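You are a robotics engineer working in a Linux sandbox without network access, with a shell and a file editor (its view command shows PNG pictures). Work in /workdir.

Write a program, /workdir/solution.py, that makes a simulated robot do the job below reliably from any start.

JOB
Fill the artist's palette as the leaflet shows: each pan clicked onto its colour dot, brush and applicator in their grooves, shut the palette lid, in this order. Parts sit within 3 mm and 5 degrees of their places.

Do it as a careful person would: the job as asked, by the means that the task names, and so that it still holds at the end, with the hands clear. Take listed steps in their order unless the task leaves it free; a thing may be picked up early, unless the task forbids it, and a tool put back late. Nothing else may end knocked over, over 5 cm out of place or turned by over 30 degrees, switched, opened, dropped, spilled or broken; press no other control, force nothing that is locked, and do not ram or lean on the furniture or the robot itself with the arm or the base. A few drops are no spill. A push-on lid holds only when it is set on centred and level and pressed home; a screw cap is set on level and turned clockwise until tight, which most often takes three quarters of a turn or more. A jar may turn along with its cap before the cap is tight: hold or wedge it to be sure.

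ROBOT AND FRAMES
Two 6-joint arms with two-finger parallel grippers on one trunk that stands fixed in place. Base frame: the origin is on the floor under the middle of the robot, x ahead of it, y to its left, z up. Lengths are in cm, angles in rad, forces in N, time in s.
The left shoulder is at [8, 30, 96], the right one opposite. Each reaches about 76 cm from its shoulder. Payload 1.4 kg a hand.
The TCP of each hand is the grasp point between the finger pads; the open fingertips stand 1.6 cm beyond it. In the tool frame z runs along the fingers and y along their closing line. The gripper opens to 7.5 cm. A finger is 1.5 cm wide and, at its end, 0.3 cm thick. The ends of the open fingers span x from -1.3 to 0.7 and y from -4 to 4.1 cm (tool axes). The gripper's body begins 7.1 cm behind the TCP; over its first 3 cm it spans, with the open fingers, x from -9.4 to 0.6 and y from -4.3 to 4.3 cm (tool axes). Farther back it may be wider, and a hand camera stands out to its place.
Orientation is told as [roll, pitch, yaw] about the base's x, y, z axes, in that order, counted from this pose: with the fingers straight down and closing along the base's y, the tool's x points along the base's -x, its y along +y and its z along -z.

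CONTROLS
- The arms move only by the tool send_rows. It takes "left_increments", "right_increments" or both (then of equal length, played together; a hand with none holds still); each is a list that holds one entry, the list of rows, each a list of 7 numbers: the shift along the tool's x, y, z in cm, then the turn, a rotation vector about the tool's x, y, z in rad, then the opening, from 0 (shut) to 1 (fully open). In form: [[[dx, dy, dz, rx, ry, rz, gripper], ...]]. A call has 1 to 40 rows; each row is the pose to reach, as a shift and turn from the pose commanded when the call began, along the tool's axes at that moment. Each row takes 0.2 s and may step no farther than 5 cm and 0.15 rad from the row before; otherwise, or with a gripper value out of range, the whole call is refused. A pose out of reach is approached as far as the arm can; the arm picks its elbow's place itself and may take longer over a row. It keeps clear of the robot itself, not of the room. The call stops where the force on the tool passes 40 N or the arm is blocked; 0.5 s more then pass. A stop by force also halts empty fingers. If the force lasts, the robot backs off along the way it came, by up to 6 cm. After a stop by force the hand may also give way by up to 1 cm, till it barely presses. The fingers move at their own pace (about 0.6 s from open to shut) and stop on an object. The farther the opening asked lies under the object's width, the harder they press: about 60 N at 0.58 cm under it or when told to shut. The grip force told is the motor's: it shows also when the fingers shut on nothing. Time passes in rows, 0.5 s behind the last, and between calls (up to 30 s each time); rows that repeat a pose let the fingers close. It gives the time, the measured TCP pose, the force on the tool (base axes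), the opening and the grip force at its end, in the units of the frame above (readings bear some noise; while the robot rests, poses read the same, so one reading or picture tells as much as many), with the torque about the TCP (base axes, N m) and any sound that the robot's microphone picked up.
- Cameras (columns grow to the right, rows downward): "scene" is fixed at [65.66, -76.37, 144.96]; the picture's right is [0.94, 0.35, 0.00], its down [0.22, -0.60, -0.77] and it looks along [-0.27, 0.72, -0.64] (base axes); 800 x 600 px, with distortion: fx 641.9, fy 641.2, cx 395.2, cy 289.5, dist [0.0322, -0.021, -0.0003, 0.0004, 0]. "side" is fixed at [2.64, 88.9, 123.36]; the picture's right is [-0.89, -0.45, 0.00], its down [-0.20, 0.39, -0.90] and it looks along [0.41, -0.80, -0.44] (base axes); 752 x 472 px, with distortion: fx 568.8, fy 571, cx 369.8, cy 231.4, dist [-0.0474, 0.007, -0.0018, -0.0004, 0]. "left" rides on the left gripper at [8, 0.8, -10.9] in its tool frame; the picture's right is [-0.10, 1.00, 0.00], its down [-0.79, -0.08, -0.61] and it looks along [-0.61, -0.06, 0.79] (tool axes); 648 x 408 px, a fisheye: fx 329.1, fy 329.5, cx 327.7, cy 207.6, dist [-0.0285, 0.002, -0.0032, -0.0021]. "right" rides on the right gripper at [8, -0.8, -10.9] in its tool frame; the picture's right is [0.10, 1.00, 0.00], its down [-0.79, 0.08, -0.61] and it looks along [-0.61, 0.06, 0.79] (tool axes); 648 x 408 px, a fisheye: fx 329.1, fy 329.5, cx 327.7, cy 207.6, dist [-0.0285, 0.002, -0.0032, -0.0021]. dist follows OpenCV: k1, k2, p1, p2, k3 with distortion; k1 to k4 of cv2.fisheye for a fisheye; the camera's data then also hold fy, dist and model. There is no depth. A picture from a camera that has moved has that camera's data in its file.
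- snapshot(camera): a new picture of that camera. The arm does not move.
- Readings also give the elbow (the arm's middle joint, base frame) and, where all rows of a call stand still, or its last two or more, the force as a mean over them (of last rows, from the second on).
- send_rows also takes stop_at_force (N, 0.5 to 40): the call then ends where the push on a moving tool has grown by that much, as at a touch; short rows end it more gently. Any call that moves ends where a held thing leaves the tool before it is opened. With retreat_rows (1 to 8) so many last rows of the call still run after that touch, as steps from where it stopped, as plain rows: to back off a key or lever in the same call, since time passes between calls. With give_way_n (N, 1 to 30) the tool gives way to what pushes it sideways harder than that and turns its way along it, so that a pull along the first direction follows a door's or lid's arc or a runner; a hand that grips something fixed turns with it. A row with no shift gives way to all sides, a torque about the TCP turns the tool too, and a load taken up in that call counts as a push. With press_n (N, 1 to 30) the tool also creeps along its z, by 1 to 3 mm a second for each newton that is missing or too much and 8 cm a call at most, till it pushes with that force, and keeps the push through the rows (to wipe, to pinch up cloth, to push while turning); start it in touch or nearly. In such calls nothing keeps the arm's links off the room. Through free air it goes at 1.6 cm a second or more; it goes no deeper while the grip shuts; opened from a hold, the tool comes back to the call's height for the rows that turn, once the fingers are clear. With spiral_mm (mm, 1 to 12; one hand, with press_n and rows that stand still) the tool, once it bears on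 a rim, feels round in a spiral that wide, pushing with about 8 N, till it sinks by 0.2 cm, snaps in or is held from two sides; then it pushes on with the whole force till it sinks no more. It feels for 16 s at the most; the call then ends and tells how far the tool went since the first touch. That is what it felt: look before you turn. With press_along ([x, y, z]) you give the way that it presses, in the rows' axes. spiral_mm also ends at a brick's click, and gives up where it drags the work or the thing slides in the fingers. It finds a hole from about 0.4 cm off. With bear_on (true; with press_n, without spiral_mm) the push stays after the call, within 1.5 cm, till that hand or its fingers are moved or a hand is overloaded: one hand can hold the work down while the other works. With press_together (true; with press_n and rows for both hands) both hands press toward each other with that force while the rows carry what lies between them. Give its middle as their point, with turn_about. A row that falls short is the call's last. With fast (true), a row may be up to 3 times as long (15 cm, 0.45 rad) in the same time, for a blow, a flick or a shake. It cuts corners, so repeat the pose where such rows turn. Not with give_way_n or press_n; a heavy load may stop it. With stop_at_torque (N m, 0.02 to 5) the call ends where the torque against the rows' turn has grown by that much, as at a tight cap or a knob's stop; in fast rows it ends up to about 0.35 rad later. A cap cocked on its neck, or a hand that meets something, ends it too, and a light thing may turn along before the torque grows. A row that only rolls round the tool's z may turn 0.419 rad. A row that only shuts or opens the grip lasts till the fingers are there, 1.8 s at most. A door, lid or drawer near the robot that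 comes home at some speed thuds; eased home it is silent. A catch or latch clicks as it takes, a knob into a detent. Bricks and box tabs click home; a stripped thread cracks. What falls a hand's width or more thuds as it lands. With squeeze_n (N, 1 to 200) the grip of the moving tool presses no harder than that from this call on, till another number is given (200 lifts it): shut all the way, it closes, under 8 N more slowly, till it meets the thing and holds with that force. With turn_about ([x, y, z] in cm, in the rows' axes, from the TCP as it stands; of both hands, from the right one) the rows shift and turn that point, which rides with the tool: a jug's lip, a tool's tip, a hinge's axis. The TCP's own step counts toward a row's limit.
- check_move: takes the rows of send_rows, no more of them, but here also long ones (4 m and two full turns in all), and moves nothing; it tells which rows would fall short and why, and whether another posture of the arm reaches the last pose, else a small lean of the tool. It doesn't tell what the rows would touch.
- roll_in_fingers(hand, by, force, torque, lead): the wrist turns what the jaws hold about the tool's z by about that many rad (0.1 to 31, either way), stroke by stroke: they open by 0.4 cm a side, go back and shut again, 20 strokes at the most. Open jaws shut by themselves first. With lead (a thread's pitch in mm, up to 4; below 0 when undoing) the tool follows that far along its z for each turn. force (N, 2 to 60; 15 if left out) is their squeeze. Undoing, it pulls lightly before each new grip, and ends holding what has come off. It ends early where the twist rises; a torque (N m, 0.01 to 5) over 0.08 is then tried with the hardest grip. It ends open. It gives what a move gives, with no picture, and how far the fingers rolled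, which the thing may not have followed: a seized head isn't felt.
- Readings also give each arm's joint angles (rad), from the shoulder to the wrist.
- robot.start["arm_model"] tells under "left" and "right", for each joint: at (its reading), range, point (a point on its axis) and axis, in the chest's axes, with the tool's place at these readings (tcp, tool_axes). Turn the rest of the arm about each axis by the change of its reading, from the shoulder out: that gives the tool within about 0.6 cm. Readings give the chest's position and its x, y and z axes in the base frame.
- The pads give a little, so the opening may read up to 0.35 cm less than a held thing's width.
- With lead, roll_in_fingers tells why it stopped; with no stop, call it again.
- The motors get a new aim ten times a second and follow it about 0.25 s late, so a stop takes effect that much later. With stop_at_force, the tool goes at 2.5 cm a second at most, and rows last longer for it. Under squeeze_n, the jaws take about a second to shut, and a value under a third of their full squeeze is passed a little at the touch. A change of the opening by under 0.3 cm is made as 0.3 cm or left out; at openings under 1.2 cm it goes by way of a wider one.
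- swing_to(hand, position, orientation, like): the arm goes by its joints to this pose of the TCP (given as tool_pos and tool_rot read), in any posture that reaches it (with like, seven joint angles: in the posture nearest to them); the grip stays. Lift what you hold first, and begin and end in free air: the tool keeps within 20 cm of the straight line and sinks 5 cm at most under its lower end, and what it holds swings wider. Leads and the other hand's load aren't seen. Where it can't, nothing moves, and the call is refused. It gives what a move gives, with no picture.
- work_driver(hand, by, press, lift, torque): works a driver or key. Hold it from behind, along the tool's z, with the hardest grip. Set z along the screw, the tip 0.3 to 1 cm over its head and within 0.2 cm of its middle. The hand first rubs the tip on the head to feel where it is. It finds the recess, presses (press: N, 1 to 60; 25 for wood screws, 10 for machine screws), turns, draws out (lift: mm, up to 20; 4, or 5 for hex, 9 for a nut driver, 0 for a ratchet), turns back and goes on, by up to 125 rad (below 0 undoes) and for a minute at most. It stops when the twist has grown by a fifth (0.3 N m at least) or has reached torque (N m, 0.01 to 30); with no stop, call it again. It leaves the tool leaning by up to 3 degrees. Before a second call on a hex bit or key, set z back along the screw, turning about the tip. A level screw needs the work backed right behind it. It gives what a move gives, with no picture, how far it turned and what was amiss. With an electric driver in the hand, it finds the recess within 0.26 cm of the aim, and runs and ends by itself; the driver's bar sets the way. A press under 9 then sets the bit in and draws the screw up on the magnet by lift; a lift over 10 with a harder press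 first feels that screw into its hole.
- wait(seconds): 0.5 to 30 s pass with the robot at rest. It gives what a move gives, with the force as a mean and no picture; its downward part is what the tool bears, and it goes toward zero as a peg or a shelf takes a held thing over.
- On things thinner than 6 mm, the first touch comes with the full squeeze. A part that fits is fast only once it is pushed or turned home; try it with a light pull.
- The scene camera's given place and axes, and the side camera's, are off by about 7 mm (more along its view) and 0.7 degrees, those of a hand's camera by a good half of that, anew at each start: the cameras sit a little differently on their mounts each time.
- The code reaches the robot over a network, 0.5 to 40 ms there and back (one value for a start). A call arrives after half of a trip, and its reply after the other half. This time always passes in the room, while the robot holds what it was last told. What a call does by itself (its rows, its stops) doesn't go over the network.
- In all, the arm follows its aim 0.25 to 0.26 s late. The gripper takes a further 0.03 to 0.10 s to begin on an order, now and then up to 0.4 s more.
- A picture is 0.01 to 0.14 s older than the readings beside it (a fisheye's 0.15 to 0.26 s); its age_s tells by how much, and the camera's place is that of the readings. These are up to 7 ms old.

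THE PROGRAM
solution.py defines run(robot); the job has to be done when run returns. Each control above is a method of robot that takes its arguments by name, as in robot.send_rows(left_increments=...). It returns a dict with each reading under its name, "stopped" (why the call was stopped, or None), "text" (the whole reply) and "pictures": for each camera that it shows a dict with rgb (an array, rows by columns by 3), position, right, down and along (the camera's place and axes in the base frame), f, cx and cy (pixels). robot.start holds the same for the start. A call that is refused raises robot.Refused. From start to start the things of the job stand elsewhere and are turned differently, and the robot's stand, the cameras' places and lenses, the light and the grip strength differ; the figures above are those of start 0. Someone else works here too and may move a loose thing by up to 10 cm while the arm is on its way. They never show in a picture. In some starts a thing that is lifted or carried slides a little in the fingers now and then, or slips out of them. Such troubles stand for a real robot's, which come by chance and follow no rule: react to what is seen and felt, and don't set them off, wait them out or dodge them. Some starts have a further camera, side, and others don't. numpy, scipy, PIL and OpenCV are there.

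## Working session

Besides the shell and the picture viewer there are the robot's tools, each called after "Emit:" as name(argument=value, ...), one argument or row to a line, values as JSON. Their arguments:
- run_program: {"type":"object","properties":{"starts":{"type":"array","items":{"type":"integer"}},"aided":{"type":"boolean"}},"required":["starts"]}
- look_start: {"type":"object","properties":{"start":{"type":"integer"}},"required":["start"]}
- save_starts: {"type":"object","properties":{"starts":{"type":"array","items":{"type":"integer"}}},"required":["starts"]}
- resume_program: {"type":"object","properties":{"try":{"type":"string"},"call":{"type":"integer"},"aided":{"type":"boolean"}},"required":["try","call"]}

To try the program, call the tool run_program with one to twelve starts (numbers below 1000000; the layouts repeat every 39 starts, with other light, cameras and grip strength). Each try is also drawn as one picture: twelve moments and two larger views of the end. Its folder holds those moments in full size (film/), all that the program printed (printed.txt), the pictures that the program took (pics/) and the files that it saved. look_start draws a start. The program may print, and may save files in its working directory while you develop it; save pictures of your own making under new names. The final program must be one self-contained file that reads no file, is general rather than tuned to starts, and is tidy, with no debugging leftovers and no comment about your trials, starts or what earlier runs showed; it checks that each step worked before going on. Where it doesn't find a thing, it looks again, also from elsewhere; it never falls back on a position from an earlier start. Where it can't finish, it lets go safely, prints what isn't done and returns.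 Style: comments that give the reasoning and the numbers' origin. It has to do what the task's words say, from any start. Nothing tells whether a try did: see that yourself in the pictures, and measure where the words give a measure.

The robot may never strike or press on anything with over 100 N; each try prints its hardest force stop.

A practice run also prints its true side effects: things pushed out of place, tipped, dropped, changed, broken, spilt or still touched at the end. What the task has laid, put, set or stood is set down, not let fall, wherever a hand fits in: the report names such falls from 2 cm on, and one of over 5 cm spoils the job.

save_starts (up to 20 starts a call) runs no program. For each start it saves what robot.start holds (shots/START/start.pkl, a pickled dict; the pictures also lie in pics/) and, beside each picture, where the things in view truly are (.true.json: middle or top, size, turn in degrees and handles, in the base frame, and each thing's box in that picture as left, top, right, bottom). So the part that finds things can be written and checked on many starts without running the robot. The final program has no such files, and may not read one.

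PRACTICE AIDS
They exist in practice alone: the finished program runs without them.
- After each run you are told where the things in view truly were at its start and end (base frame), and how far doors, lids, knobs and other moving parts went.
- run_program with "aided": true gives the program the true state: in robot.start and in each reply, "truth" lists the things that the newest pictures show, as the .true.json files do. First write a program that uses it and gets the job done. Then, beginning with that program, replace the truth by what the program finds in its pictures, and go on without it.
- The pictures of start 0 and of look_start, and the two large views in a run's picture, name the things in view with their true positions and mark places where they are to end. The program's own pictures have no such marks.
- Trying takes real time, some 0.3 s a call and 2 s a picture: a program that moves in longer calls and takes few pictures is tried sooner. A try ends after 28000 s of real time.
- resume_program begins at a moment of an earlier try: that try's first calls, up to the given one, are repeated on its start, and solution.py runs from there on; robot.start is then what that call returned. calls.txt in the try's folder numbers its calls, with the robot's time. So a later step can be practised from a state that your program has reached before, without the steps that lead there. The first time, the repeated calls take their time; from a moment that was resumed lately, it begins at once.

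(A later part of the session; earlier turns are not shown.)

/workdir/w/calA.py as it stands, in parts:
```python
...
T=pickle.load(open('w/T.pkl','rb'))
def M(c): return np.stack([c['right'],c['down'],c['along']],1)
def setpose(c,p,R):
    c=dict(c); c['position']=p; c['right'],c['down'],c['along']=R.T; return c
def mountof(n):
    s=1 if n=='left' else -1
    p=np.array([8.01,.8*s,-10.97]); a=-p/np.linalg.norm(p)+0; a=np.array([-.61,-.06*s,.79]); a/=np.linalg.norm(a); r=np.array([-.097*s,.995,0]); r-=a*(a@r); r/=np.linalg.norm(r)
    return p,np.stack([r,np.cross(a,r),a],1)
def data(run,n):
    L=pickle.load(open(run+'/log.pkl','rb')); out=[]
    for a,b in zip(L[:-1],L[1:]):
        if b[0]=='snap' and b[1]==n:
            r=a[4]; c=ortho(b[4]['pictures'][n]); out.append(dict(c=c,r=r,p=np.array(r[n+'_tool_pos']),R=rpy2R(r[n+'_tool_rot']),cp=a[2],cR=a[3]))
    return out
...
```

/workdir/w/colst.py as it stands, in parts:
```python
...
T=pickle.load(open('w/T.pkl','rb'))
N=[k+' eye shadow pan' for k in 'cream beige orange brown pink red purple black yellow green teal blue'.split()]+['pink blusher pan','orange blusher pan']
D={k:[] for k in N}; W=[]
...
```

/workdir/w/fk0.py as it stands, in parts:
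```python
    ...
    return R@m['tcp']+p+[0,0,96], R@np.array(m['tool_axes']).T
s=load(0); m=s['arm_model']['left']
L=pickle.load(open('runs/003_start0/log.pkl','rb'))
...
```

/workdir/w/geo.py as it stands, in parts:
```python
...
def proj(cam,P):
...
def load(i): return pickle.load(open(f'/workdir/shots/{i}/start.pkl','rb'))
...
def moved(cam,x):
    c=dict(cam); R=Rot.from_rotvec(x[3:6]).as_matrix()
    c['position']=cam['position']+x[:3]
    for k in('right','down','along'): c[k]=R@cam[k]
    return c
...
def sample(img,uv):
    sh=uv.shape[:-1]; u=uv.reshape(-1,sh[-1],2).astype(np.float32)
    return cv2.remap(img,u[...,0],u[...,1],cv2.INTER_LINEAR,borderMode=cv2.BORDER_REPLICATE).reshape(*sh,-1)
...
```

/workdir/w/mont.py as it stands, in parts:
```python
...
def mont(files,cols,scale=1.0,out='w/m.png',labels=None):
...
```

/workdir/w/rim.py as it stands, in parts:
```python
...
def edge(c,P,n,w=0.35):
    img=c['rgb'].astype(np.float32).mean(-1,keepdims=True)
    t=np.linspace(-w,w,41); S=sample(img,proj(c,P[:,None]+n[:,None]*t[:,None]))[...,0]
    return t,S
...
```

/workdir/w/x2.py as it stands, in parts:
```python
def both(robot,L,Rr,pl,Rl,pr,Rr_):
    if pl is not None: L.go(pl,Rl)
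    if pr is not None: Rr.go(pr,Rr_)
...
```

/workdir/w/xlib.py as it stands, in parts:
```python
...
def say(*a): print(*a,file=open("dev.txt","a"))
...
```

View /workdir/w/m.png

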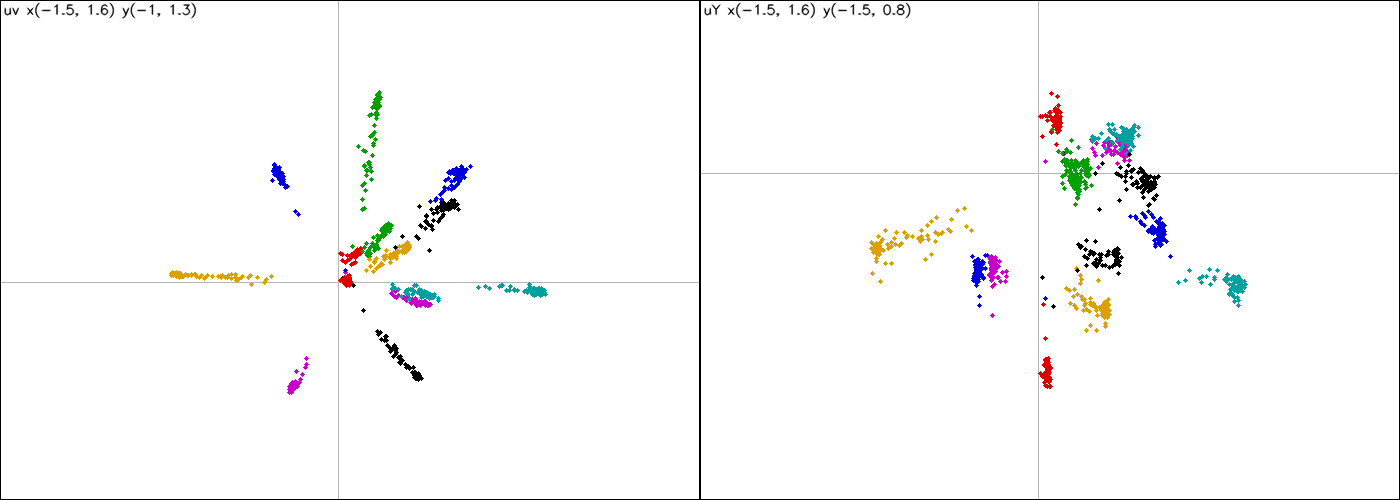

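```bash
cd /workdir; cat > w/stk.py <<'E'
import sys; sys.path.insert(0,'w')
from calA import *; from mont import *
res=pickle.load(open('w/calA.pkl','rb')); ims=[]
for name,z in (('palette brush',74.6),('shadow applicator',74.5),('orange blusher pan',75.1)):
  for st in (0,9,22):
    t=T[st][name]; P=np.array(t['centre'][:2]+[z]); best=[]
    for n in('left','right'):
        Ds=data(f'runs/005_start{st}',n)
        for d,e in zip(Ds,res[st,n]):
            if 'x' not in e or len(e['obs'])<6: continue
            c=moved(d['c'],e['x']); u=proj(c,P); v=P-c['position']; r=np.linalg.norm(v)
            if 70<u[0]<578 and 40<u[1]<190: best.append((r/(-v[2]/r)**2,c))
    best.sort(key=lambda a:a[0])
    for b in best[:1]:
        a=np.radians(t['yaw']); s=36; X,Y=np.meshgrid(np.arange(-8,8,1/s),np.arange(2.5,-2.5,-1/s))
        Q=P+np.stack([X*np.cos(a)-Y*np.sin(a),X*np.sin(a)+Y*np.cos(a),0*X],-1); im=sample(b[1]['rgb'],proj(b[1],Q))[...,::-1].copy()
        for k in range(-7,8): cv2.line(im,((k+8)*s,170),((k+8)*s,180 if k else 150),(0,0,255),1)
        ims.append(im)
    if not best: ims.append(ims[-1]*0)
mont(ims,3)
E
python w/stk.py
```

```text
(no output)
```

View /workdir/w/m.png

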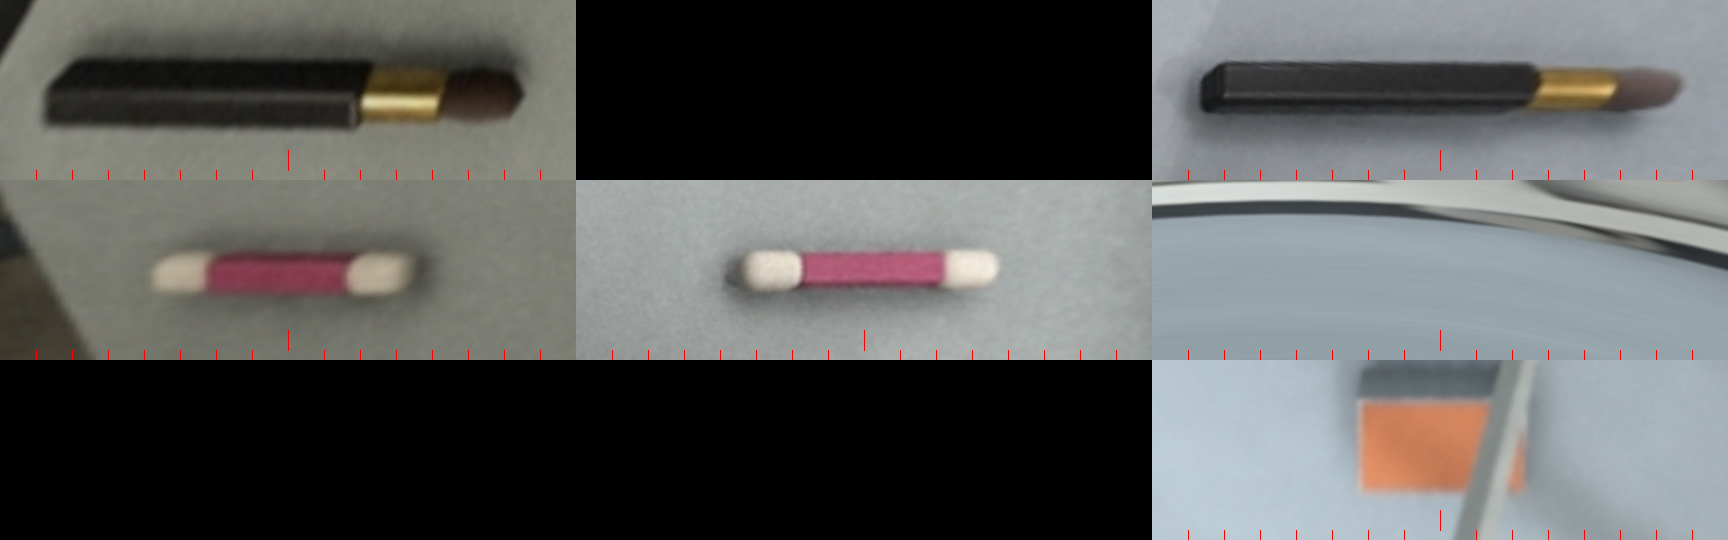

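```bash
cd /workdir; cat > w/fing.py <<'E'
import sys; sys.path.insert(0,'w')
from calA import *; from mont import *
ims=[]
for st,n in ((9,'left'),(22,'right')):
    Ds=data(f'runs/005_start{st}',n); A=np.array([d['c']['rgb'].mean(-1) for d in Ds]); m=np.percentile(A,80,axis=0)
    im=cv2.cvtColor((255*(m/255)**.6).astype(np.uint8),cv2.COLOR_GRAY2BGR); c=setpose(Ds[0]['c'],*mountof(n)); k=1.5
    im=cv2.resize(im,None,fx=k,fy=k,interpolation=cv2.INTER_CUBIC); g=3.75
    for s in(1,-1):
        for L in ([(.65,g,-6.5),(.65,g,1.6),(.65,g+.3,1.6),(.65,g+1,-1.2),(.65,g+2.7,-5),(.65,g+2.7,-6.5)],[(.65,g,1.6),(-.5,g,1.6),(-5.5,g,-2.9),(-9.6,g,-4.5),(-9.6,g,-6.5)],[(.6,4.8,-6.5),(.6,0,-6.5)]):
            L=np.array(L)*[1,s,1]; P=np.concatenate([np.linspace(a,b,8) for a,b in zip(L[:-1],L[1:])]); u=(proj(c,P)+.5)*k-.5
            cv2.polylines(im,[(u*16).astype(np.int32)],False,(0,0,255),1,cv2.LINE_AA,4)
    ims.append(im)
    z=[]
    for s in (-1,1):
        u=proj(c,np.array([.65,s*g,1.6])).astype(int); z.append(cv2.resize(m[u[1]-25:u[1]+55,u[0]-40:u[0]+40].astype(np.uint8),None,fx=6,fy=6,interpolation=cv2.INTER_CUBIC))
    ims.append(cv2.cvtColor(np.hstack(z),cv2.COLOR_GRAY2BGR))
mont([ims[0],ims[2],ims[1],ims[3]],2,.9)
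E
python w/fing.py
```

```text
(no output)
```

View /workdir/w/m.png

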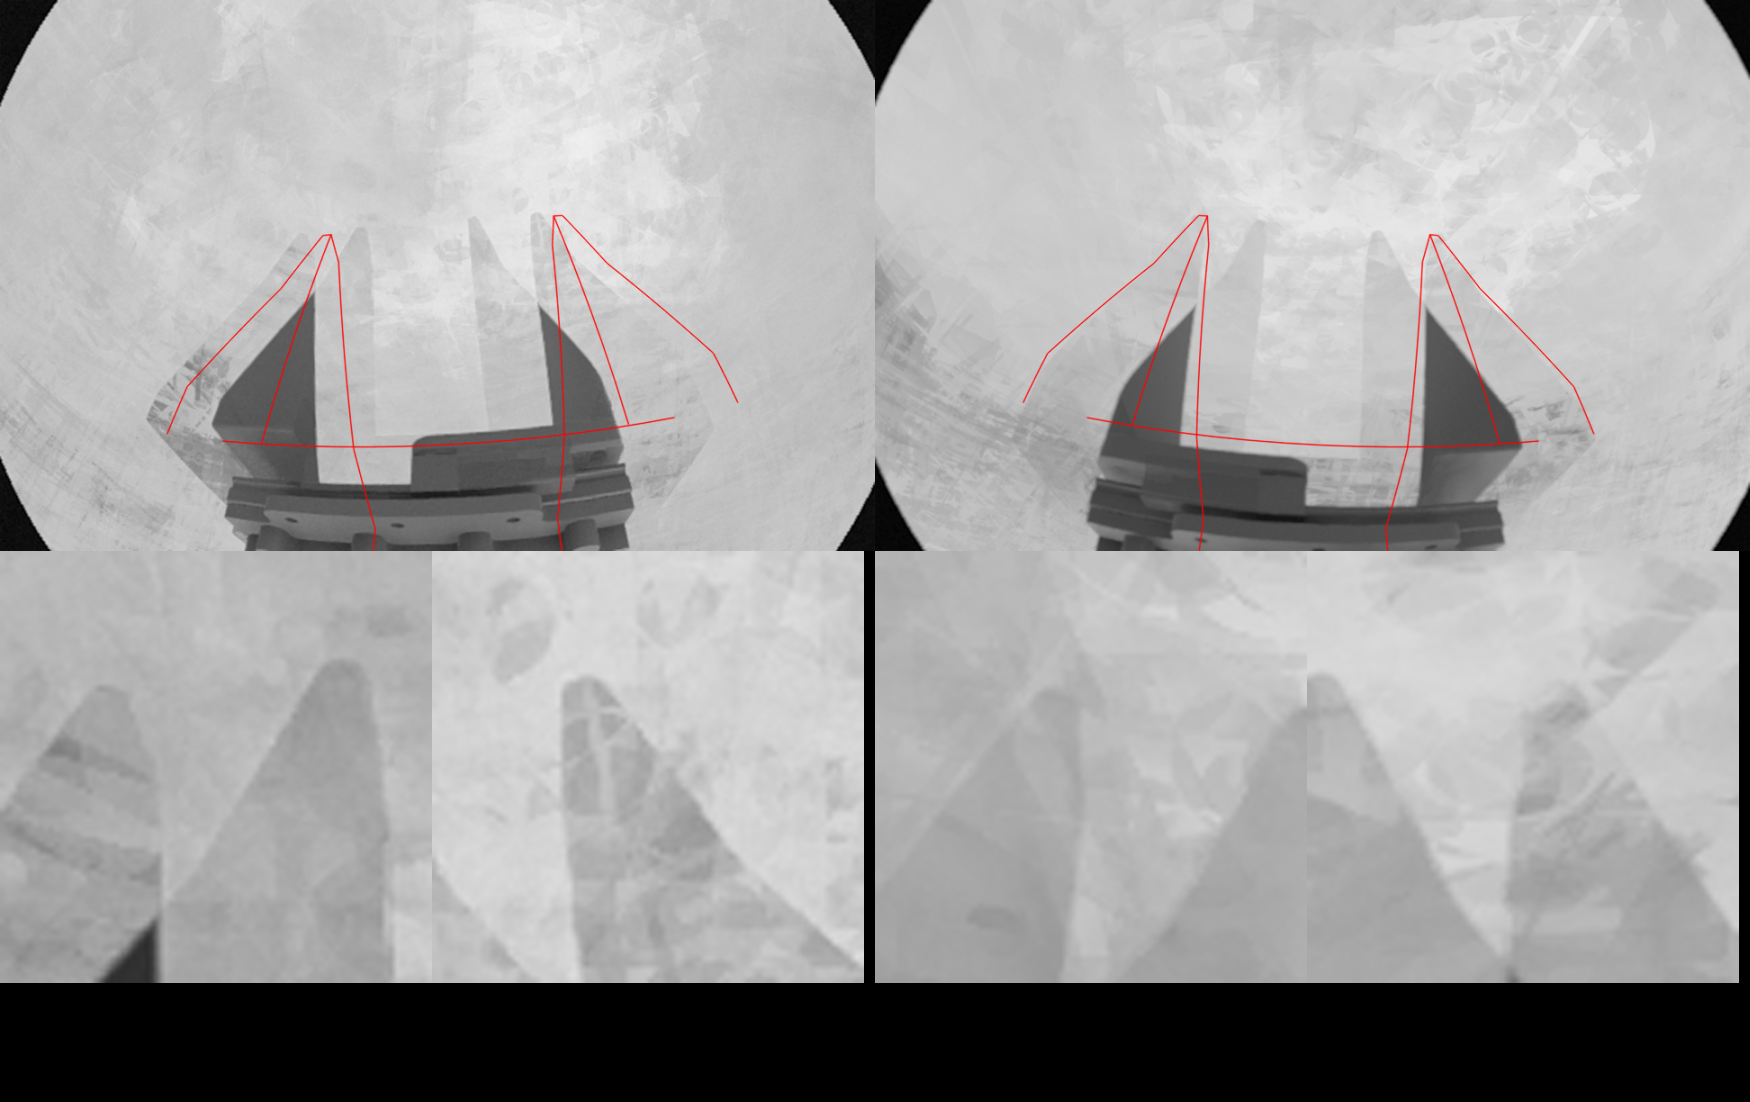

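```bash
mkdir -p /workdir/w/src; cd /workdir/w/src; cat > a_core.py <<'E'
"""Fill the artist's palette as its leaflet shows, then shut the lid.

The wells leave 0.6 mm of room round a pan, while the fingertips lie up to 2 cm
from where the joints say. So each arm is first calibrated against the palette
with its own camera, and every part is then steered over its well in pictures
that show both. A pan snaps audibly only in its own well: that is the check.

Lengths are in cm, angles in rad. Places are in the palette's frame: the origin
is the middle of the pink well on the top face, x points from the grooves to the
hinge, y to the left, z up. Sizes of the things and of the hand were measured in
the cameras' pictures unless another source is named.
"""
from dataclasses import dataclass

import cv2
import numpy as np
from scipy.optimize import least_squares, linear_sum_assignment
from scipy.spatial.transform import Rotation

UP = np.array([0.0, 0.0, 1.0])


class Setback(Exception):
    """A step did not work; the message says what was seen or felt."""


# ------------------------------------------------------------------ the things

TABLE_Z = -1.4
TABLE = (-24.0, 36.0, -65.0, 42.5)      # x from, x to, y from, y to
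PLATE = (-10.55, 7.05, -22.3, 2.7)      # the palette's white top face
FIXTURE = (-11.8, 7.5, -23.8, 4.2)      # the dark nest that holds the palette
WELL_DEPTH = 0.5
DOT_RADIUS, DOT_Z = 0.645, -0.46
HINGE_X, LID_LENGTH, LID_THICKNESS = 7.3, 17.85, 1.0
LID_OPEN = np.radians(130)              # where the open lid rests on its stop


@dataclass(frozen=True)
class Shape:
    """A footprint: a rectangle, or a disc. Its x runs along the length."""
    length: float
    width: float
    round: bool = False
    shift: float = 0.0                  # of its middle along x

    def distance(self, xy):
        """Signed distance of points, given in the shape's axes, from its edge."""
        x, y = xy[..., 0] - self.shift, xy[..., 1]
        if self.round:
            return np.hypot(x, y) - self.width / 2
        dx, dy = np.abs(x) - self.length / 2, np.abs(y) - self.width / 2
        outside = np.hypot(np.maximum(dx, 0), np.maximum(dy, 0))
        return outside + np.minimum(np.maximum(dx, dy), 0)

    def outline(self, spacing=0.3, grow=0.0):
        """Points along the edge and their outward normals, both with z = 0."""
        a, b = self.length / 2 + grow, self.width / 2 + grow
        if self.round:
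            t = np.linspace(0, 2 * np.pi, max(8, int(2 * np.pi * b / spacing)), endpoint=False)
            normals = np.stack([np.cos(t), np.sin(t), 0 * t], 1)
            return normals * b, normals
        points, normals = [], []
        for (nx, ny), out, half in (((1, 0), a, b), ((-1, 0), a, b), ((0, 1), b, a), ((0, -1), b, a)):
            count = max(3, int(2 * half / spacing))
            for t in np.linspace(-half, half, count + 2)[1:-1]:
                points.append((self.shift + nx * out - ny * t, ny * out + nx * t, 0))
                normals.append((nx, ny, 0))
        return np.array(points, float), np.array(normals, float)


@dataclass(frozen=True)
class Kind:
    body: Shape
    height: float
    face: Shape                         # the evenly coloured area that is tracked
    well: Shape
    pan: bool                           # has a metal rim, a colour dot and a snap


EYE_SHADOW = Kind(Shape(2.6, 2.6, True), 1.1, Shape(2.4, 2.4, True), Shape(2.72, 2.72, True), True)
BLUSHER = Kind(Shape(4.8, 2.7), 1.1, Shape(4.6, 2.5), Shape(4.92, 2.82), True)
BRUSH = Kind(Shape(13.0, 1.2), 1.2, Shape(8.7, 1.2, shift=-2.15), Shape(13.3, 1.32), False)
APPLICATOR = Kind(Shape(7.0, 1.1), 0.95, Shape(4.0, 0.9), Shape(7.3, 1.22), False)

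# The leaflet's order, each with its well's middle and its colour as red, green
# and blue over those of the grey table, which cancels light and colour cast.
LEAFLET = [
    ("cream pan", EYE_SHADOW, (4.2, 0.0), (1.34, 1.23, 1.06)),
    ("beige pan", EYE_SHADOW, (4.2, -4.2), (1.18, 0.96, 0.75)),
    ("orange pan", EYE_SHADOW, (4.2, -8.4), (1.20, 0.68, 0.39)),
    ("brown pan", EYE_SHADOW, (4.2, -12.6), (0.60, 0.44, 0.37)),
    ("pink pan", EYE_SHADOW, (0.0, 0.0), (1.30, 0.89, 0.98)),
    ("red pan", EYE_SHADOW, (0.0, -4.2), (0.97, 0.36, 0.38)),
    ("purple pan", EYE_SHADOW, (0.0, -8.4), (0.66, 0.46, 0.72)),
    ("black pan", EYE_SHADOW, (0.0, -12.6), (0.34, 0.32, 0.31)),
    ("yellow pan", EYE_SHADOW, (-4.2, 0.0), (1.31, 1.11, 0.46)),
    ("green pan", EYE_SHADOW, (-4.2, -4.2), (0.56, 0.75, 0.42)),
    ("teal pan", EYE_SHADOW, (-4.2, -8.4), (0.39, 0.82, 0.79)),
    ("blue pan", EYE_SHADOW, (-4.2, -12.6), (0.41, 0.52, 0.87)),
    ("pink blusher", BLUSHER, (4.2, -18.5), (1.42, 0.95, 1.01)),
    ("orange blusher", BLUSHER, (0.0, -18.5), (1.40, 0.85, 0.58)),
    ("brown blusher", BLUSHER, (-4.2, -18.5), (0.88, 0.56, 0.42)),
    ("brush", BRUSH, (-8.17, -5.3), (0.27, 0.26, 0.25)),
    ("applicator", APPLICATOR, (-8.17, -17.55), (1.00, 0.42, 0.60)),
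]
HOME_YAW = -np.pi / 2                   # long parts lie along y, the brush's head to the right
FERRULE, BRUSH_HEAD = 3.35, 5.4         # along the brush from its middle


class Part:
    """One thing of the job. A place is x, y, the z of its underside, and yaw."""

    def __init__(self, name, kind, well, colour):
        self.name, self.kind, self.colour = name, kind, np.array(colour)
        self.home = np.array([*well, -WELL_DEPTH, HOME_YAW])
        self.place = None               # where it was last seen
        self.done = False


# -------------------------------------------------------------------- geometry

def rot(axis, angle):
    """Rotation matrices about x (0), y (1) or z (2), for any array of angles."""
    angle = np.asarray(angle, float)
    i, j = (axis + 1) % 3, (axis + 2) % 3
    m = np.zeros(angle.shape + (3, 3))
    m[..., axis, axis] = 1
    m[..., i, i] = m[..., j, j] = np.cos(angle)
    m[..., j, i], m[..., i, j] = np.sin(angle), -np.sin(angle)
    return m


def turn_matrix(vector):
    return Rotation.from_rotvec(vector).as_matrix()


def turn_vector(matrix):
    return Rotation.from_matrix(matrix).as_rotvec()


def unit(v):
    return v / (np.linalg.norm(v, axis=-1, keepdims=True) + 1e-12)


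def wrap(angle, period=2 * np.pi):
    return (angle + period / 2) % period - period / 2


def put(points, place, height=0.0):
    """Points given in a part's axes, when the part lies at this place."""
    return points @ rot(2, place[3]).T + place[:3] + height * UP


def distance_to(shape, place, points):
    """Signed distance, seen from above, of points from a footprint at a place."""
    return shape.distance((points[..., :2] - place[:2]) @ rot(2, place[3])[:2, :2])


def within(area, points, grow=0.0):
    x, y = points[..., 0], points[..., 1]
    return (x > area[0] - grow) & (x < area[1] + grow) & (y > area[2] - grow) & (y < area[3] + grow)


# The links, from robot.start["arm_model"]: a base joint about z, three joints
# that pitch in one plane, then a joint across the hand and the roll about it.
BASES = {"left": np.array([6.0, 30.0, 96.0]), "right": np.array([6.0, -30.0, 96.0])}
SHOULDER, UPPER_ARM, FOREARM, FOREARM_BEND, WRIST_LINK = 2.0, 26.4, 25.22, 0.24, 7.4
WRIST = np.array([-4.4, 0.0, -16.63])   # where the last two axes cross, in tool axes
# The elbow's own stop is nearer to straight, but the arm trails its command
# by centimetres once that joint is under 0.55 rad.
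JOINT_LOW = np.array([-2.5, -1.5, 0.55, -1.536, -1.536, -2.059])
JOINT_HIGH = np.array([2.5, 2.05, 3.05, 1.536, 1.536, 2.059])
FINGERS_DOWN = np.diag([-1.0, 1.0, -1.0])


def link_pitches(q):
    """Angles from the vertical of the upper arm, the forearm and the wrist link."""
    return q[..., 1], q[..., 1] + q[..., 2] - FOREARM_BEND, q[..., 1] + q[..., 2] + q[..., 3]


def forward(q):
    """The TCP's place from the arm's base, and the tool's axes, for joint angles."""
    a, b, c = link_pitches(q)
    out = SHOULDER + UPPER_ARM * np.sin(a) + FOREARM * np.sin(b) + WRIST_LINK * np.sin(c)
    up = UPPER_ARM * np.cos(a) + FOREARM * np.cos(b) + WRIST_LINK * np.cos(c)
    axes = rot(2, q[..., 0]) @ rot(1, c) @ rot(0, q[..., 4]) @ rot(2, q[..., 5])
    wrist = np.stack([out * np.cos(q[..., 0]), out * np.sin(q[..., 0]), up], -1)
    return wrist - axes @ WRIST, axes


def inverse(tcp, axes):
    """Joint angles, elbow up. Beyond reach the elbow comes out under its limit."""
    wrist = tcp + axes @ WRIST
    heading = np.arctan2(wrist[..., 1], wrist[..., 0])
    m = rot(2, -heading) @ axes
    pitch = np.arctan2(m[..., 0, 2], m[..., 2, 2]) % (2 * np.pi)
    across = -np.arcsin(np.clip(m[..., 1, 2], -1, 1))
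    roll = np.arctan2(m[..., 1, 0], m[..., 1, 1])
    out = np.hypot(wrist[..., 0], wrist[..., 1]) - SHOULDER - WRIST_LINK * np.sin(pitch)
    up = wrist[..., 2] - WRIST_LINK * np.cos(pitch)
    cosine = (out ** 2 + up ** 2 - UPPER_ARM ** 2 - FOREARM ** 2) / (2 * UPPER_ARM * FOREARM)
    bend = np.arccos(np.clip(cosine, -1, 1))
    shoulder = np.arctan2(out, up) - np.arctan2(FOREARM * np.sin(bend), UPPER_ARM + FOREARM * np.cos(bend))
    elbow = bend + FOREARM_BEND
    return np.stack([heading, shoulder, elbow, pitch - shoulder - elbow, across, roll], -1)


def finger_pieces(opening):
    """Corners of convex pieces that make up the two fingers, in tool axes."""
    # Cross sections from the tip back: z, x of the slanted edge, thickness.
    # The straight edge, on the camera's side, lies at x = 0.65.
    sections = [(1.6, -0.5, 0.3), (-1.2, -3.6, 1.0), (-2.9, -5.5, 1.8), (-5.0, -9.6, 2.7), (-6.5, -9.6, 2.9)]
    rings = [[(0.65, 0, z), (0.65, thick, z), (x, 0.3, z), (x, 0, z)] for z, x, thick in sections]
    pieces = np.array([a + b for a, b in zip(rings, rings[1:])]) + [0, opening / 2, 0]
    return np.concatenate([pieces, pieces * [1, -1, 1]])


E
cat > b_vision.py <<'E'
# ---------------------------------------------------------------------- vision

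class View:
    """A picture with the place and axes (right, down, along) of its camera."""

    def __init__(self, picture, position, axes, hidden=None):
        self.picture, self.position, self.axes = picture, position, axes
        self.rgb = picture["rgb"]
        self.hidden = np.zeros(self.rgb.shape[:2], np.uint8) if hidden is None else hidden

    def moved(self, step):
        """The view after a shift step[:3] and a turn step[3:] of its camera."""
        return View(self.picture, self.position + step[:3], turn_matrix(step[3:]) @ self.axes, self.hidden)

    def project(self, points):
        """Pixels of points, by OpenCV's two lens models."""
        x, y, z = np.moveaxis((points - self.position) @ self.axes, -1, 0)
        k = self.picture["dist"]
        if self.picture["model"] == "fisheye":
            r = np.hypot(x, y) + 1e-9
            t = np.arctan2(r, z)
            t2 = np.minimum(t * t, 1.5)
            scale = t * (1 + t2 * (k[0] + t2 * (k[1] + t2 * (k[2] + t2 * k[3])))) / r
            a, b = x * scale, y * scale
        else:
            x, y = x / np.maximum(z, 1e-3), y / np.maximum(z, 1e-3)
            r2 = np.minimum(x * x + y * y, 1.0)
            scale = 1 + r2 * (k[0] + r2 * (k[1] + r2 * k[4]))
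            a = x * scale + 2 * k[2] * x * y + k[3] * (r2 + 2 * x * x)
            b = y * scale + 2 * k[3] * x * y + k[2] * (r2 + 2 * y * y)
        p = self.picture
        return np.stack([p["f"] * a + p["cx"], p["fy"] * b + p["cy"]], -1)

    def shows(self, pixels):
        """Which pixels lie in the picture, inside a fisheye's circle, and are not hidden."""
        height, width = self.hidden.shape
        u, v = pixels[..., 0], pixels[..., 1]
        good = (u > 4) & (u < width - 5) & (v > 4) & (v < height - 5)
        if self.picture["model"] == "fisheye":
            good &= np.hypot(u - self.picture["cx"], v - self.picture["cy"]) < 0.94 * self.picture["f"]
        rows, columns = np.clip(v, 0, height - 1).astype(int), np.clip(u, 0, width - 1).astype(int)
        return good & (self.hidden[rows, columns] == 0)

    def colours(self, pixels):
        return sample(self.rgb.astype(np.float32), pixels)

    def hide(self, corners, margin=4):
        """Mark the convex body with these corners, and a margin in pixels, as hidden."""
        between = (corners[:, None] + corners[None]).reshape(-1, 3) / 2    # a fisheye bends edges
        hull = cv2.convexHull(np.round(self.project(between)).astype(np.int32))
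        cv2.fillConvexPoly(self.hidden, hull, 1)
        if margin:
            cv2.polylines(self.hidden, [hull], True, 1, 2 * margin)


def sample(image, pixels):
    """An image's values at an array of (column, row) positions, interpolated."""
    maps = pixels.reshape(-1, pixels.shape[-2], 2).astype(np.float32)
    values = cv2.remap(image, maps, None, cv2.INTER_LINEAR, borderMode=cv2.BORDER_REPLICATE)
    return values.reshape(pixels.shape[:-1] + image.shape[2:])


def grid(area, z, step):
    """Points over an area at a height: rows run along x, columns along y."""
    x, y = np.meshgrid(np.arange(area[0], area[1], step), np.arange(area[2], area[3], step), indexing="ij")
    return np.stack([x, y, np.full_like(x, z)], -1)


def find_edges(view, points, normals, contrasts, reach):
    """Search across a model's edges, reach pixels either way, for the picture's.

    contrasts are the directions in RGB in which the colour changes outward.
    Gives the edges' normals in the picture, the edge pixels, and which were found.
    """
    pixels = view.project(points)
    along = unit(view.project(points + 0.01 * np.cross(UP, normals)) - pixels)
    across = along[:, ::-1] * [1, -1]
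    across *= np.sign(np.sum(across * (view.project(points + 0.01 * normals) - pixels), 1))[:, None]
    steps = np.arange(-reach - 1.5, reach + 1.6, 0.5)
    lines = pixels[:, None] + steps[:, None] * across[:, None]
    # Four lines side by side take the grain out.
    colours = view.colours(lines[:, None] + np.arange(-1.5, 2)[:, None, None] * along[:, None, None]).mean(1)
    profile = np.einsum("nsc,nc->ns", colours, contrasts)
    rise = profile[:, 4:] - profile[:, :-4]
    steps = steps[2:-2]
    best = 1 + np.argmax(rise[:, 1:-1] * (1 - 0.3 * (steps[1:-1] / reach) ** 2), 1)
    before, peak, after = (rise[np.arange(len(best)), best + i] for i in (-1, 0, 1))
    offset = steps[best] + 0.25 * np.clip((after - before) / np.maximum(2 * peak - before - after, 1e-6), -1, 1)
    edges = pixels + offset[:, None] * across
    # A rise of 4 grey levels is about three times what is left of the grain.
    return across, edges, (peak > 4) & (peak >= np.maximum(before, after)) & view.shows(edges)


def fit_edges(view, predict, edges_of, spread, reaches):
    """Move a model onto the picture's edges, by robust Gauss-Newton steps.

    predict(x) gives the view and the points for parameters x, edges_of(x) the
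    normals and contrasts, spread the parameters' prior standard deviations.
    Gives x, the picture's information matrix and gradient, and which edges fit.
    """
    x = np.zeros(len(spread))
    for reach in reaches:
        now, points = predict(x)
        across, edges, found = find_edges(now, points, *edges_of(x), reach)

        def misses(trial):
            seen_from, moved_points = predict(trial)
            return np.sum(across * (edges - seen_from.project(moved_points)), 1)

        slope = np.stack([(misses(x) - misses(x + 1e-4 * e)) / 1e-4 for e in np.eye(len(x))], 1)
        for scale in (0.8, 0.4, 0.25, 0.25):
            miss = misses(x)
            # Neighbouring edge points err together, so each counts as good to 0.6 px only.
            weight = found / (1 + (miss / (scale * reach)) ** 2) ** 2 / 0.6 ** 2
            information, gradient = slope.T @ (weight[:, None] * slope), slope.T @ (weight * miss)
            step = np.linalg.solve(information + np.diag(spread ** -2.0), gradient - x / spread ** 2)
            x = x + step
    return x, information, gradient - information @ step, found & (np.abs(misses(x)) < 0.9)


BRIGHTER = unit(np.ones(3))
WHITE = np.array([1.41, 1.36, 1.29])    # the palette's colour over the table's


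def face_contrast(part, cast):
    """The colour change from a part's face to its grey rim, or to the table.

    Rims may be lit or shaded, so it is the loss of hue that marks the edge;
    only black things are told by brightness.
    """
    hue = part.colour - part.colour.mean()
    return BRIGHTER if np.linalg.norm(hue) < 0.08 else -unit(hue) / cast


def face_outline(part, place, eye):
    """The edge of a part's coloured face as a camera at eye sees it, in the part's axes."""
    points, normals = part.kind.face.outline(0.25)
    points = points + part.kind.height * UP
    if not part.kind.pan:
        # A stick's sides have its colour too: where one shows, the edge is its foot.
        sideways = np.abs(normals[:, 1]) > 0.5 if part.kind is APPLICATOR else normals[:, 0] < 0.5
        facing = np.sum((eye - put(points, place)) * (normals @ rot(2, place[3]).T), 1) > 0
        points[sideways & facing, 2] = 0.05
    return points, normals


def palette_edges(view, parts, cast):
    """The palette's edges that this view shows: rims, dots, seated pans and the plate."""
    sets = []

    def add(points, normals, place, contrast, keep=slice(None)):
        points, normals = put(points, place)[keep], (normals @ rot(2, place[3]).T)[keep]
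        sets.append((points, normals, np.tile(contrast, (len(points), 1))))

    def crossing(points, z):
        """Where the lines of sight to these points pass height z."""
        rays = view.position - points
        return points + rays * np.maximum((z - points[:, 2:]) / rays[:, 2:], 0)

    for part in parts:
        if not part.done:
            points, normals = part.kind.well.outline(0.4)
            add(points + WELL_DEPTH * UP, normals, part.home, BRIGHTER)
        if part.kind.pan and part.done:
            points, normals = part.kind.face.outline(0.4)
            add(points + part.kind.height * UP, normals, part.home, face_contrast(part, cast))
        elif part.kind.pan:
            points, normals = Shape(2 * DOT_RADIUS, 2 * DOT_RADIUS, True).outline(0.25)
            points = points + (WELL_DEPTH + DOT_Z) * UP
            in_sight = distance_to(part.kind.well, part.home, crossing(put(points, part.home), 0)) < -0.15
            add(points, normals, part.home, unit(0.9 * WHITE - part.colour), in_sight)
    # The plate's edge is sharp only where the camera looks out over it, not onto its white side.
    middle = np.array([np.mean(PLATE[:2]), np.mean(PLATE[2:]), 0, 0])
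    points, normals = Shape(PLATE[1] - PLATE[0], PLATE[3] - PLATE[2]).outline(0.8)
    outward = np.sum((put(points, middle) - view.position) * normals, 1) > 1
    add(points, normals, middle, -BRIGHTER, outward & (normals[:, 0] < 0.5))

    points, normals, contrasts = (np.concatenate(a) for a in zip(*sets))
    keep = view.shows(view.project(points)) & (unit(view.position - points)[:, 2] > 0.3)
    for part in parts:
        if part.done:
            top = part.kind.height - WELL_DEPTH
            for z in (top / 2, top):
                keep &= (points[:, 2] > 0) | (distance_to(part.kind.body, part.home, crossing(points, z)) > 0.15)
    return points[keep], normals[keep], contrasts[keep]


def fit_palette(view, parts, cast, spread, reaches):
    """Correct a view's camera by the palette's edges.

    Gives the corrected view, the correction that the picture alone asks for with
    its covariance, and the share of the expected edges that were found in place.
    """
    points, normals, contrasts = palette_edges(view, parts, cast)
    if len(points) < 40:
        return view, None, None, 0.0
    x, information, gradient, good = fit_edges(
        view, lambda x: (view.moved(x), points), lambda x: (normals, contrasts), np.repeat(spread, 3), reaches)
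    covariance = np.linalg.inv(information + np.diag(np.repeat([3.0, 0.2], 3) ** -2.0))
    return view.moved(x), x + covariance @ gradient, covariance, good.mean()


def palette_template(parts, step):
    points = grid(FIXTURE, 0.0, step / 5)
    image = np.where(within(PLATE, points)[..., None], WHITE, 0.45)
    for part in parts:
        image[distance_to(part.kind.well, part.home, points) < 0] = 0.75 * WHITE
        if part.kind.pan:
            image[np.linalg.norm(points[..., :2] - part.home[:2], axis=-1) < DOT_RADIUS] = part.colour
    return cv2.resize(image.astype(np.float32), None, fx=0.2, fy=0.2, interpolation=cv2.INTER_AREA)


def search_palette(view, parts, reach, heights, yaws):
    """Find the empty palette by its whole pattern, up to reach from where it is expected.

    Gives the view shifted and turned to match, and the correlation reached.
    """
    step = 0.25
    template = palette_template(parts, step)
    area = np.add(FIXTURE, [-reach, reach, -reach, reach])
    best, best_score = view, -1.0
    for height in heights:
        for yaw in yaws:
            turned = view.moved(np.r_[rot(2, yaw) @ view.position - view.position + height * UP, yaw * UP])
            pixels = turned.project(grid(area, -0.1, step))
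            image = turned.colours(pixels)
            image[~turned.shows(pixels)] = np.median(image)
            scores = cv2.matchTemplate(image, template, cv2.TM_CCOEFF_NORMED)
            if scores.max() > best_score:
                shift = (np.array(np.unravel_index(scores.argmax(), scores.shape)) - 0.4) * step - reach
                best, best_score = turned.moved(np.r_[-shift, 0, 0, 0, 0]), scores.max()
    return best, best_score


def locate_fingertips(views, opening):
    """Pixels of the two fingertips, from views (in tool axes) with the same opening.

    The fingers are dark in every picture while the background changes, so the
    brighter pictures, pixel by pixel, leave their clean silhouette.
    """
    silhouette = np.percentile([v.rgb.mean(-1) for v in views], 75, axis=0).astype(np.float32)
    fine = dict(views[0].picture, rgb=np.zeros(np.multiply(silhouette.shape, 4)))
    fine.update({key: 4 * fine[key] + centre for key, centre in (("f", 0), ("fy", 0), ("cx", 1.5), ("cy", 1.5))})
    drawn = View(fine, views[0].position, views[0].axes)
    for piece in finger_pieces(opening):
        drawn.hide(piece, 0)
    model = cv2.resize(1 - drawn.hidden.astype(np.float32), None, fx=0.25, fy=0.25, interpolation=cv2.INTER_AREA)
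    found = []
    for expected in views[0].project(fingertips(opening)):
        u, v = np.round(expected).astype(int)
        reach = 45                      # pixels; the mount's error of some 5 mm makes about 15
        scores = cv2.matchTemplate(silhouette[v - 10 - reach:v + 20 + reach, u - 20 - reach:u + 20 + reach],
                                   model[v - 10:v + 20, u - 20:u + 20], cv2.TM_CCOEFF_NORMED)
        scores = cv2.resize(scores, None, fx=8, fy=8, interpolation=cv2.INTER_CUBIC)
        if scores.max() < 0.8:
            return None
        found.append(expected + (np.array(np.unravel_index(scores.argmax(), scores.shape)[::-1]) - 3.5) / 8 - reach)
    return np.array(found)


def fingertips(opening):
    return np.array([[0.65, -opening / 2, 1.6], [0.65, opening / 2, 1.6]])


E
cd /workdir; cat > w/t1.py <<'E'
import sys,pickle,time; sys.path.insert(0,'w')
exec(open('w/src/a_core.py').read()+open('w/src/b_vision.py').read())
from calA import data,mountof,M,org; from mont import *
np.set_printoptions(linewidth=200,suppress=True,precision=2)
parts=[Part(*a) for a in LEAFLET]; out={}
def overlay(v,P,good=None,k=2):
    im=cv2.resize(v.rgb[...,::-1],None,fx=k,fy=k,interpolation=cv2.INTER_CUBIC); h=cv2.resize(v.hidden,None,fx=k,fy=k)>0; im[h]=im[h]*[1.5,1,1]+[30,0,0]
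    for i,u in enumerate((v.project(P)+.5)*k-.5): cv2.circle(im,tuple(np.round(u*8).astype(int)),8,(0,0,255) if good is None or good[i] else (255,0,0),-1,cv2.LINE_AA,3)
    return im
if __name__=='__main__':
  ims=[]
  for st in (0,9,22):
    o=org(st)
    for n in('left','right'):
        Ds=data(f'runs/005_start{st}',n); mp,mR=mountof(n); sc=[]; res=[]
        tips=locate_fingertips([View(d['c'],mp,mR) for d in Ds if d['r'][n+'_opening']>7.4],7.5)
        v0=View(Ds[0]['c'],mp,mR); e=v0.project(fingertips(7.5)); print(st,n,'tips',(tips-e).ravel())
        for d in Ds:
            v=View(d['c'],d['c']['position']-o,M(d['c'])); t=View(d['c'],mp,mR)
            for pc in finger_pieces(d['r'][n+'_opening']): t.hide(pc,6)
            v.hidden=cv2.warpAffine(t.hidden,np.c_[np.eye(2),(tips-e).mean(0)],t.hidden.shape[::-1])
            v1,s=search_palette(v,parts,4,(-1,0,1),np.radians([-4,-2,0,2,4]))
            v2,x,C,share=fit_palette(v1,parts,np.ones(3),np.array([1,.06]),(10,8,5,3,2))
            v2,x,C,share=fit_palette(v2,parts,np.ones(3),np.array([1,.06]),(3,2,2))
            sc.append(f'{s:.2f}/{share:.2f}')
            if share>.5: res.append(dict(view=v2.moved(x*0),C=C,share=share,p=d['p'],R=d['R'],cp=d['cp'],cR=d['cR'],k=len(sc)-1))
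            if st==9 and n=='right' and len(sc) in(14,27): ims.append(overlay(v2,palette_edges(v2,parts,np.ones(3))[0],k=1.5))
        print(' '.join(sc)); out[st,n]=(res,tips)
  pickle.dump({k:([dict(r,view=(r['view'].position,r['view'].axes)) for r in v[0]],v[1]) for k,v in out.items()},open('w/t1.pkl','wb'))
  mont(ims,2)
E
time python w/t1.py
```

```text
0 left tips [ 5.56  2.31 10.31  2.56]
0.54/0.79 0.49/0.79 0.59/0.91 0.72/0.88 0.44/0.83 0.32/0.92 0.42/0.89 0.55/0.88 0.40/0.88 0.36/0.85 0.48/0.87 0.59/0.89 0.54/0.83 0.46/0.88 0.43/0.90 0.56/0.88 0.33/0.89 0.52/0.89 0.49/0.89 0.40/0.80 0.47/0.80 0.52/0.91 0.28/0.34 0.06/0.34 0.00/0.00 0.44/0.87 0.43/0.89 0.54/0.71 0.06/0.26 0.37/0.56
0 right tips [10.56  1.31  6.81 -0.56]
0.40/0.86 0.47/0.84 0.66/0.84 0.54/0.81 0.52/0.90 0.50/0.81 0.49/0.86 0.53/0.85 0.40/0.23 0.54/0.91 0.50/0.84 0.50/0.83 0.34/0.81 0.41/0.87 0.60/0.86 0.49/0.85 0.44/0.86 0.33/0.41 0.41/0.83 0.55/0.83 0.57/0.81 0.47/0.84 0.53/0.84 0.44/0.83 0.00/0.00 0.25/0.32 0.00/0.00 0.33/0.70 0.00/0.00 0.45/0.44
9 left tips [-17.94   0.31 -16.31  -0.44]
0.50/0.87 0.52/0.86 0.48/0.80 0.48/0.92 0.41/0.91 0.46/0.89 0.52/0.87 0.53/0.87 0.54/0.89 0.51/0.89 0.43/0.91 0.62/0.91 0.48/0.83 0.41/0.87 0.46/0.86 0.54/0.88 0.43/0.91 0.52/0.89 0.34/0.27 0.63/0.89 0.51/0.89 0.44/0.82 0.21/0.00 0.27/0.90 0.33/0.92 0.00/0.00 0.47/0.87 0.00/0.00 0.64/0.88 0.00/0.00
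9 right tips [ 0.69  3.31 -5.56  3.06]
0.54/0.87 0.40/0.85 0.58/0.79 0.54/0.86 0.58/0.82 0.69/0.84 0.50/0.90 0.35/0.90 0.58/0.84 0.45/0.91 0.44/0.90 0.35/0.81 0.38/0.90 0.48/0.84 0.58/0.83 0.61/0.85 0.61/0.89 0.51/0.82 0.47/0.90 0.58/0.86 0.56/0.82 0.40/0.85 0.62/0.81 0.42/0.61 0.00/0.00 0.54/0.85 0.18/0.94 0.52/0.72 0.51/0.79 0.00/0.00
22 left tips [-6.19  2.56  5.69  1.31]
0.52/0.88 0.61/0.88 0.58/0.88 0.48/0.86 0.54/0.86 0.55/0.86 0.43/0.90 0.54/0.87 0.61/0.88 0.54/0.83 0.51/0.86 0.55/0.88 0.56/0.85 0.37/0.93 0.58/0.84 0.44/0.86 0.62/0.90 0.40/0.92 0.56/0.90 0.56/0.91 0.45/0.89 0.62/0.87 0.00/0.00 0.46/0.42 0.00/0.00 0.04/0.33 0.00/0.00 0.14/0.22 0.55/0.89 0.46/0.86
22 right tips [-4.56  2.44  2.81  3.69]
0.49/0.77 0.54/0.87 0.45/0.88 0.55/0.77 0.59/0.81 0.27/0.81 0.36/0.81 0.54/0.87 0.39/0.82 0.43/0.80 0.55/0.90 0.46/0.86 0.54/0.81 0.54/0.77 0.43/0.77 0.41/0.87 0.47/0.79 0.51/0.80 0.47/0.92 0.43/0.80 0.33/0.82 0.66/0.84 0.46/0.49 0.02/0.00 0.30/0.29 0.17/0.68 0.47/0.79 0.51/0.77 0.24/0.48 0.41/0.89
real	1m8.825s
user	1m8.431s
sys	0m0.851s
```

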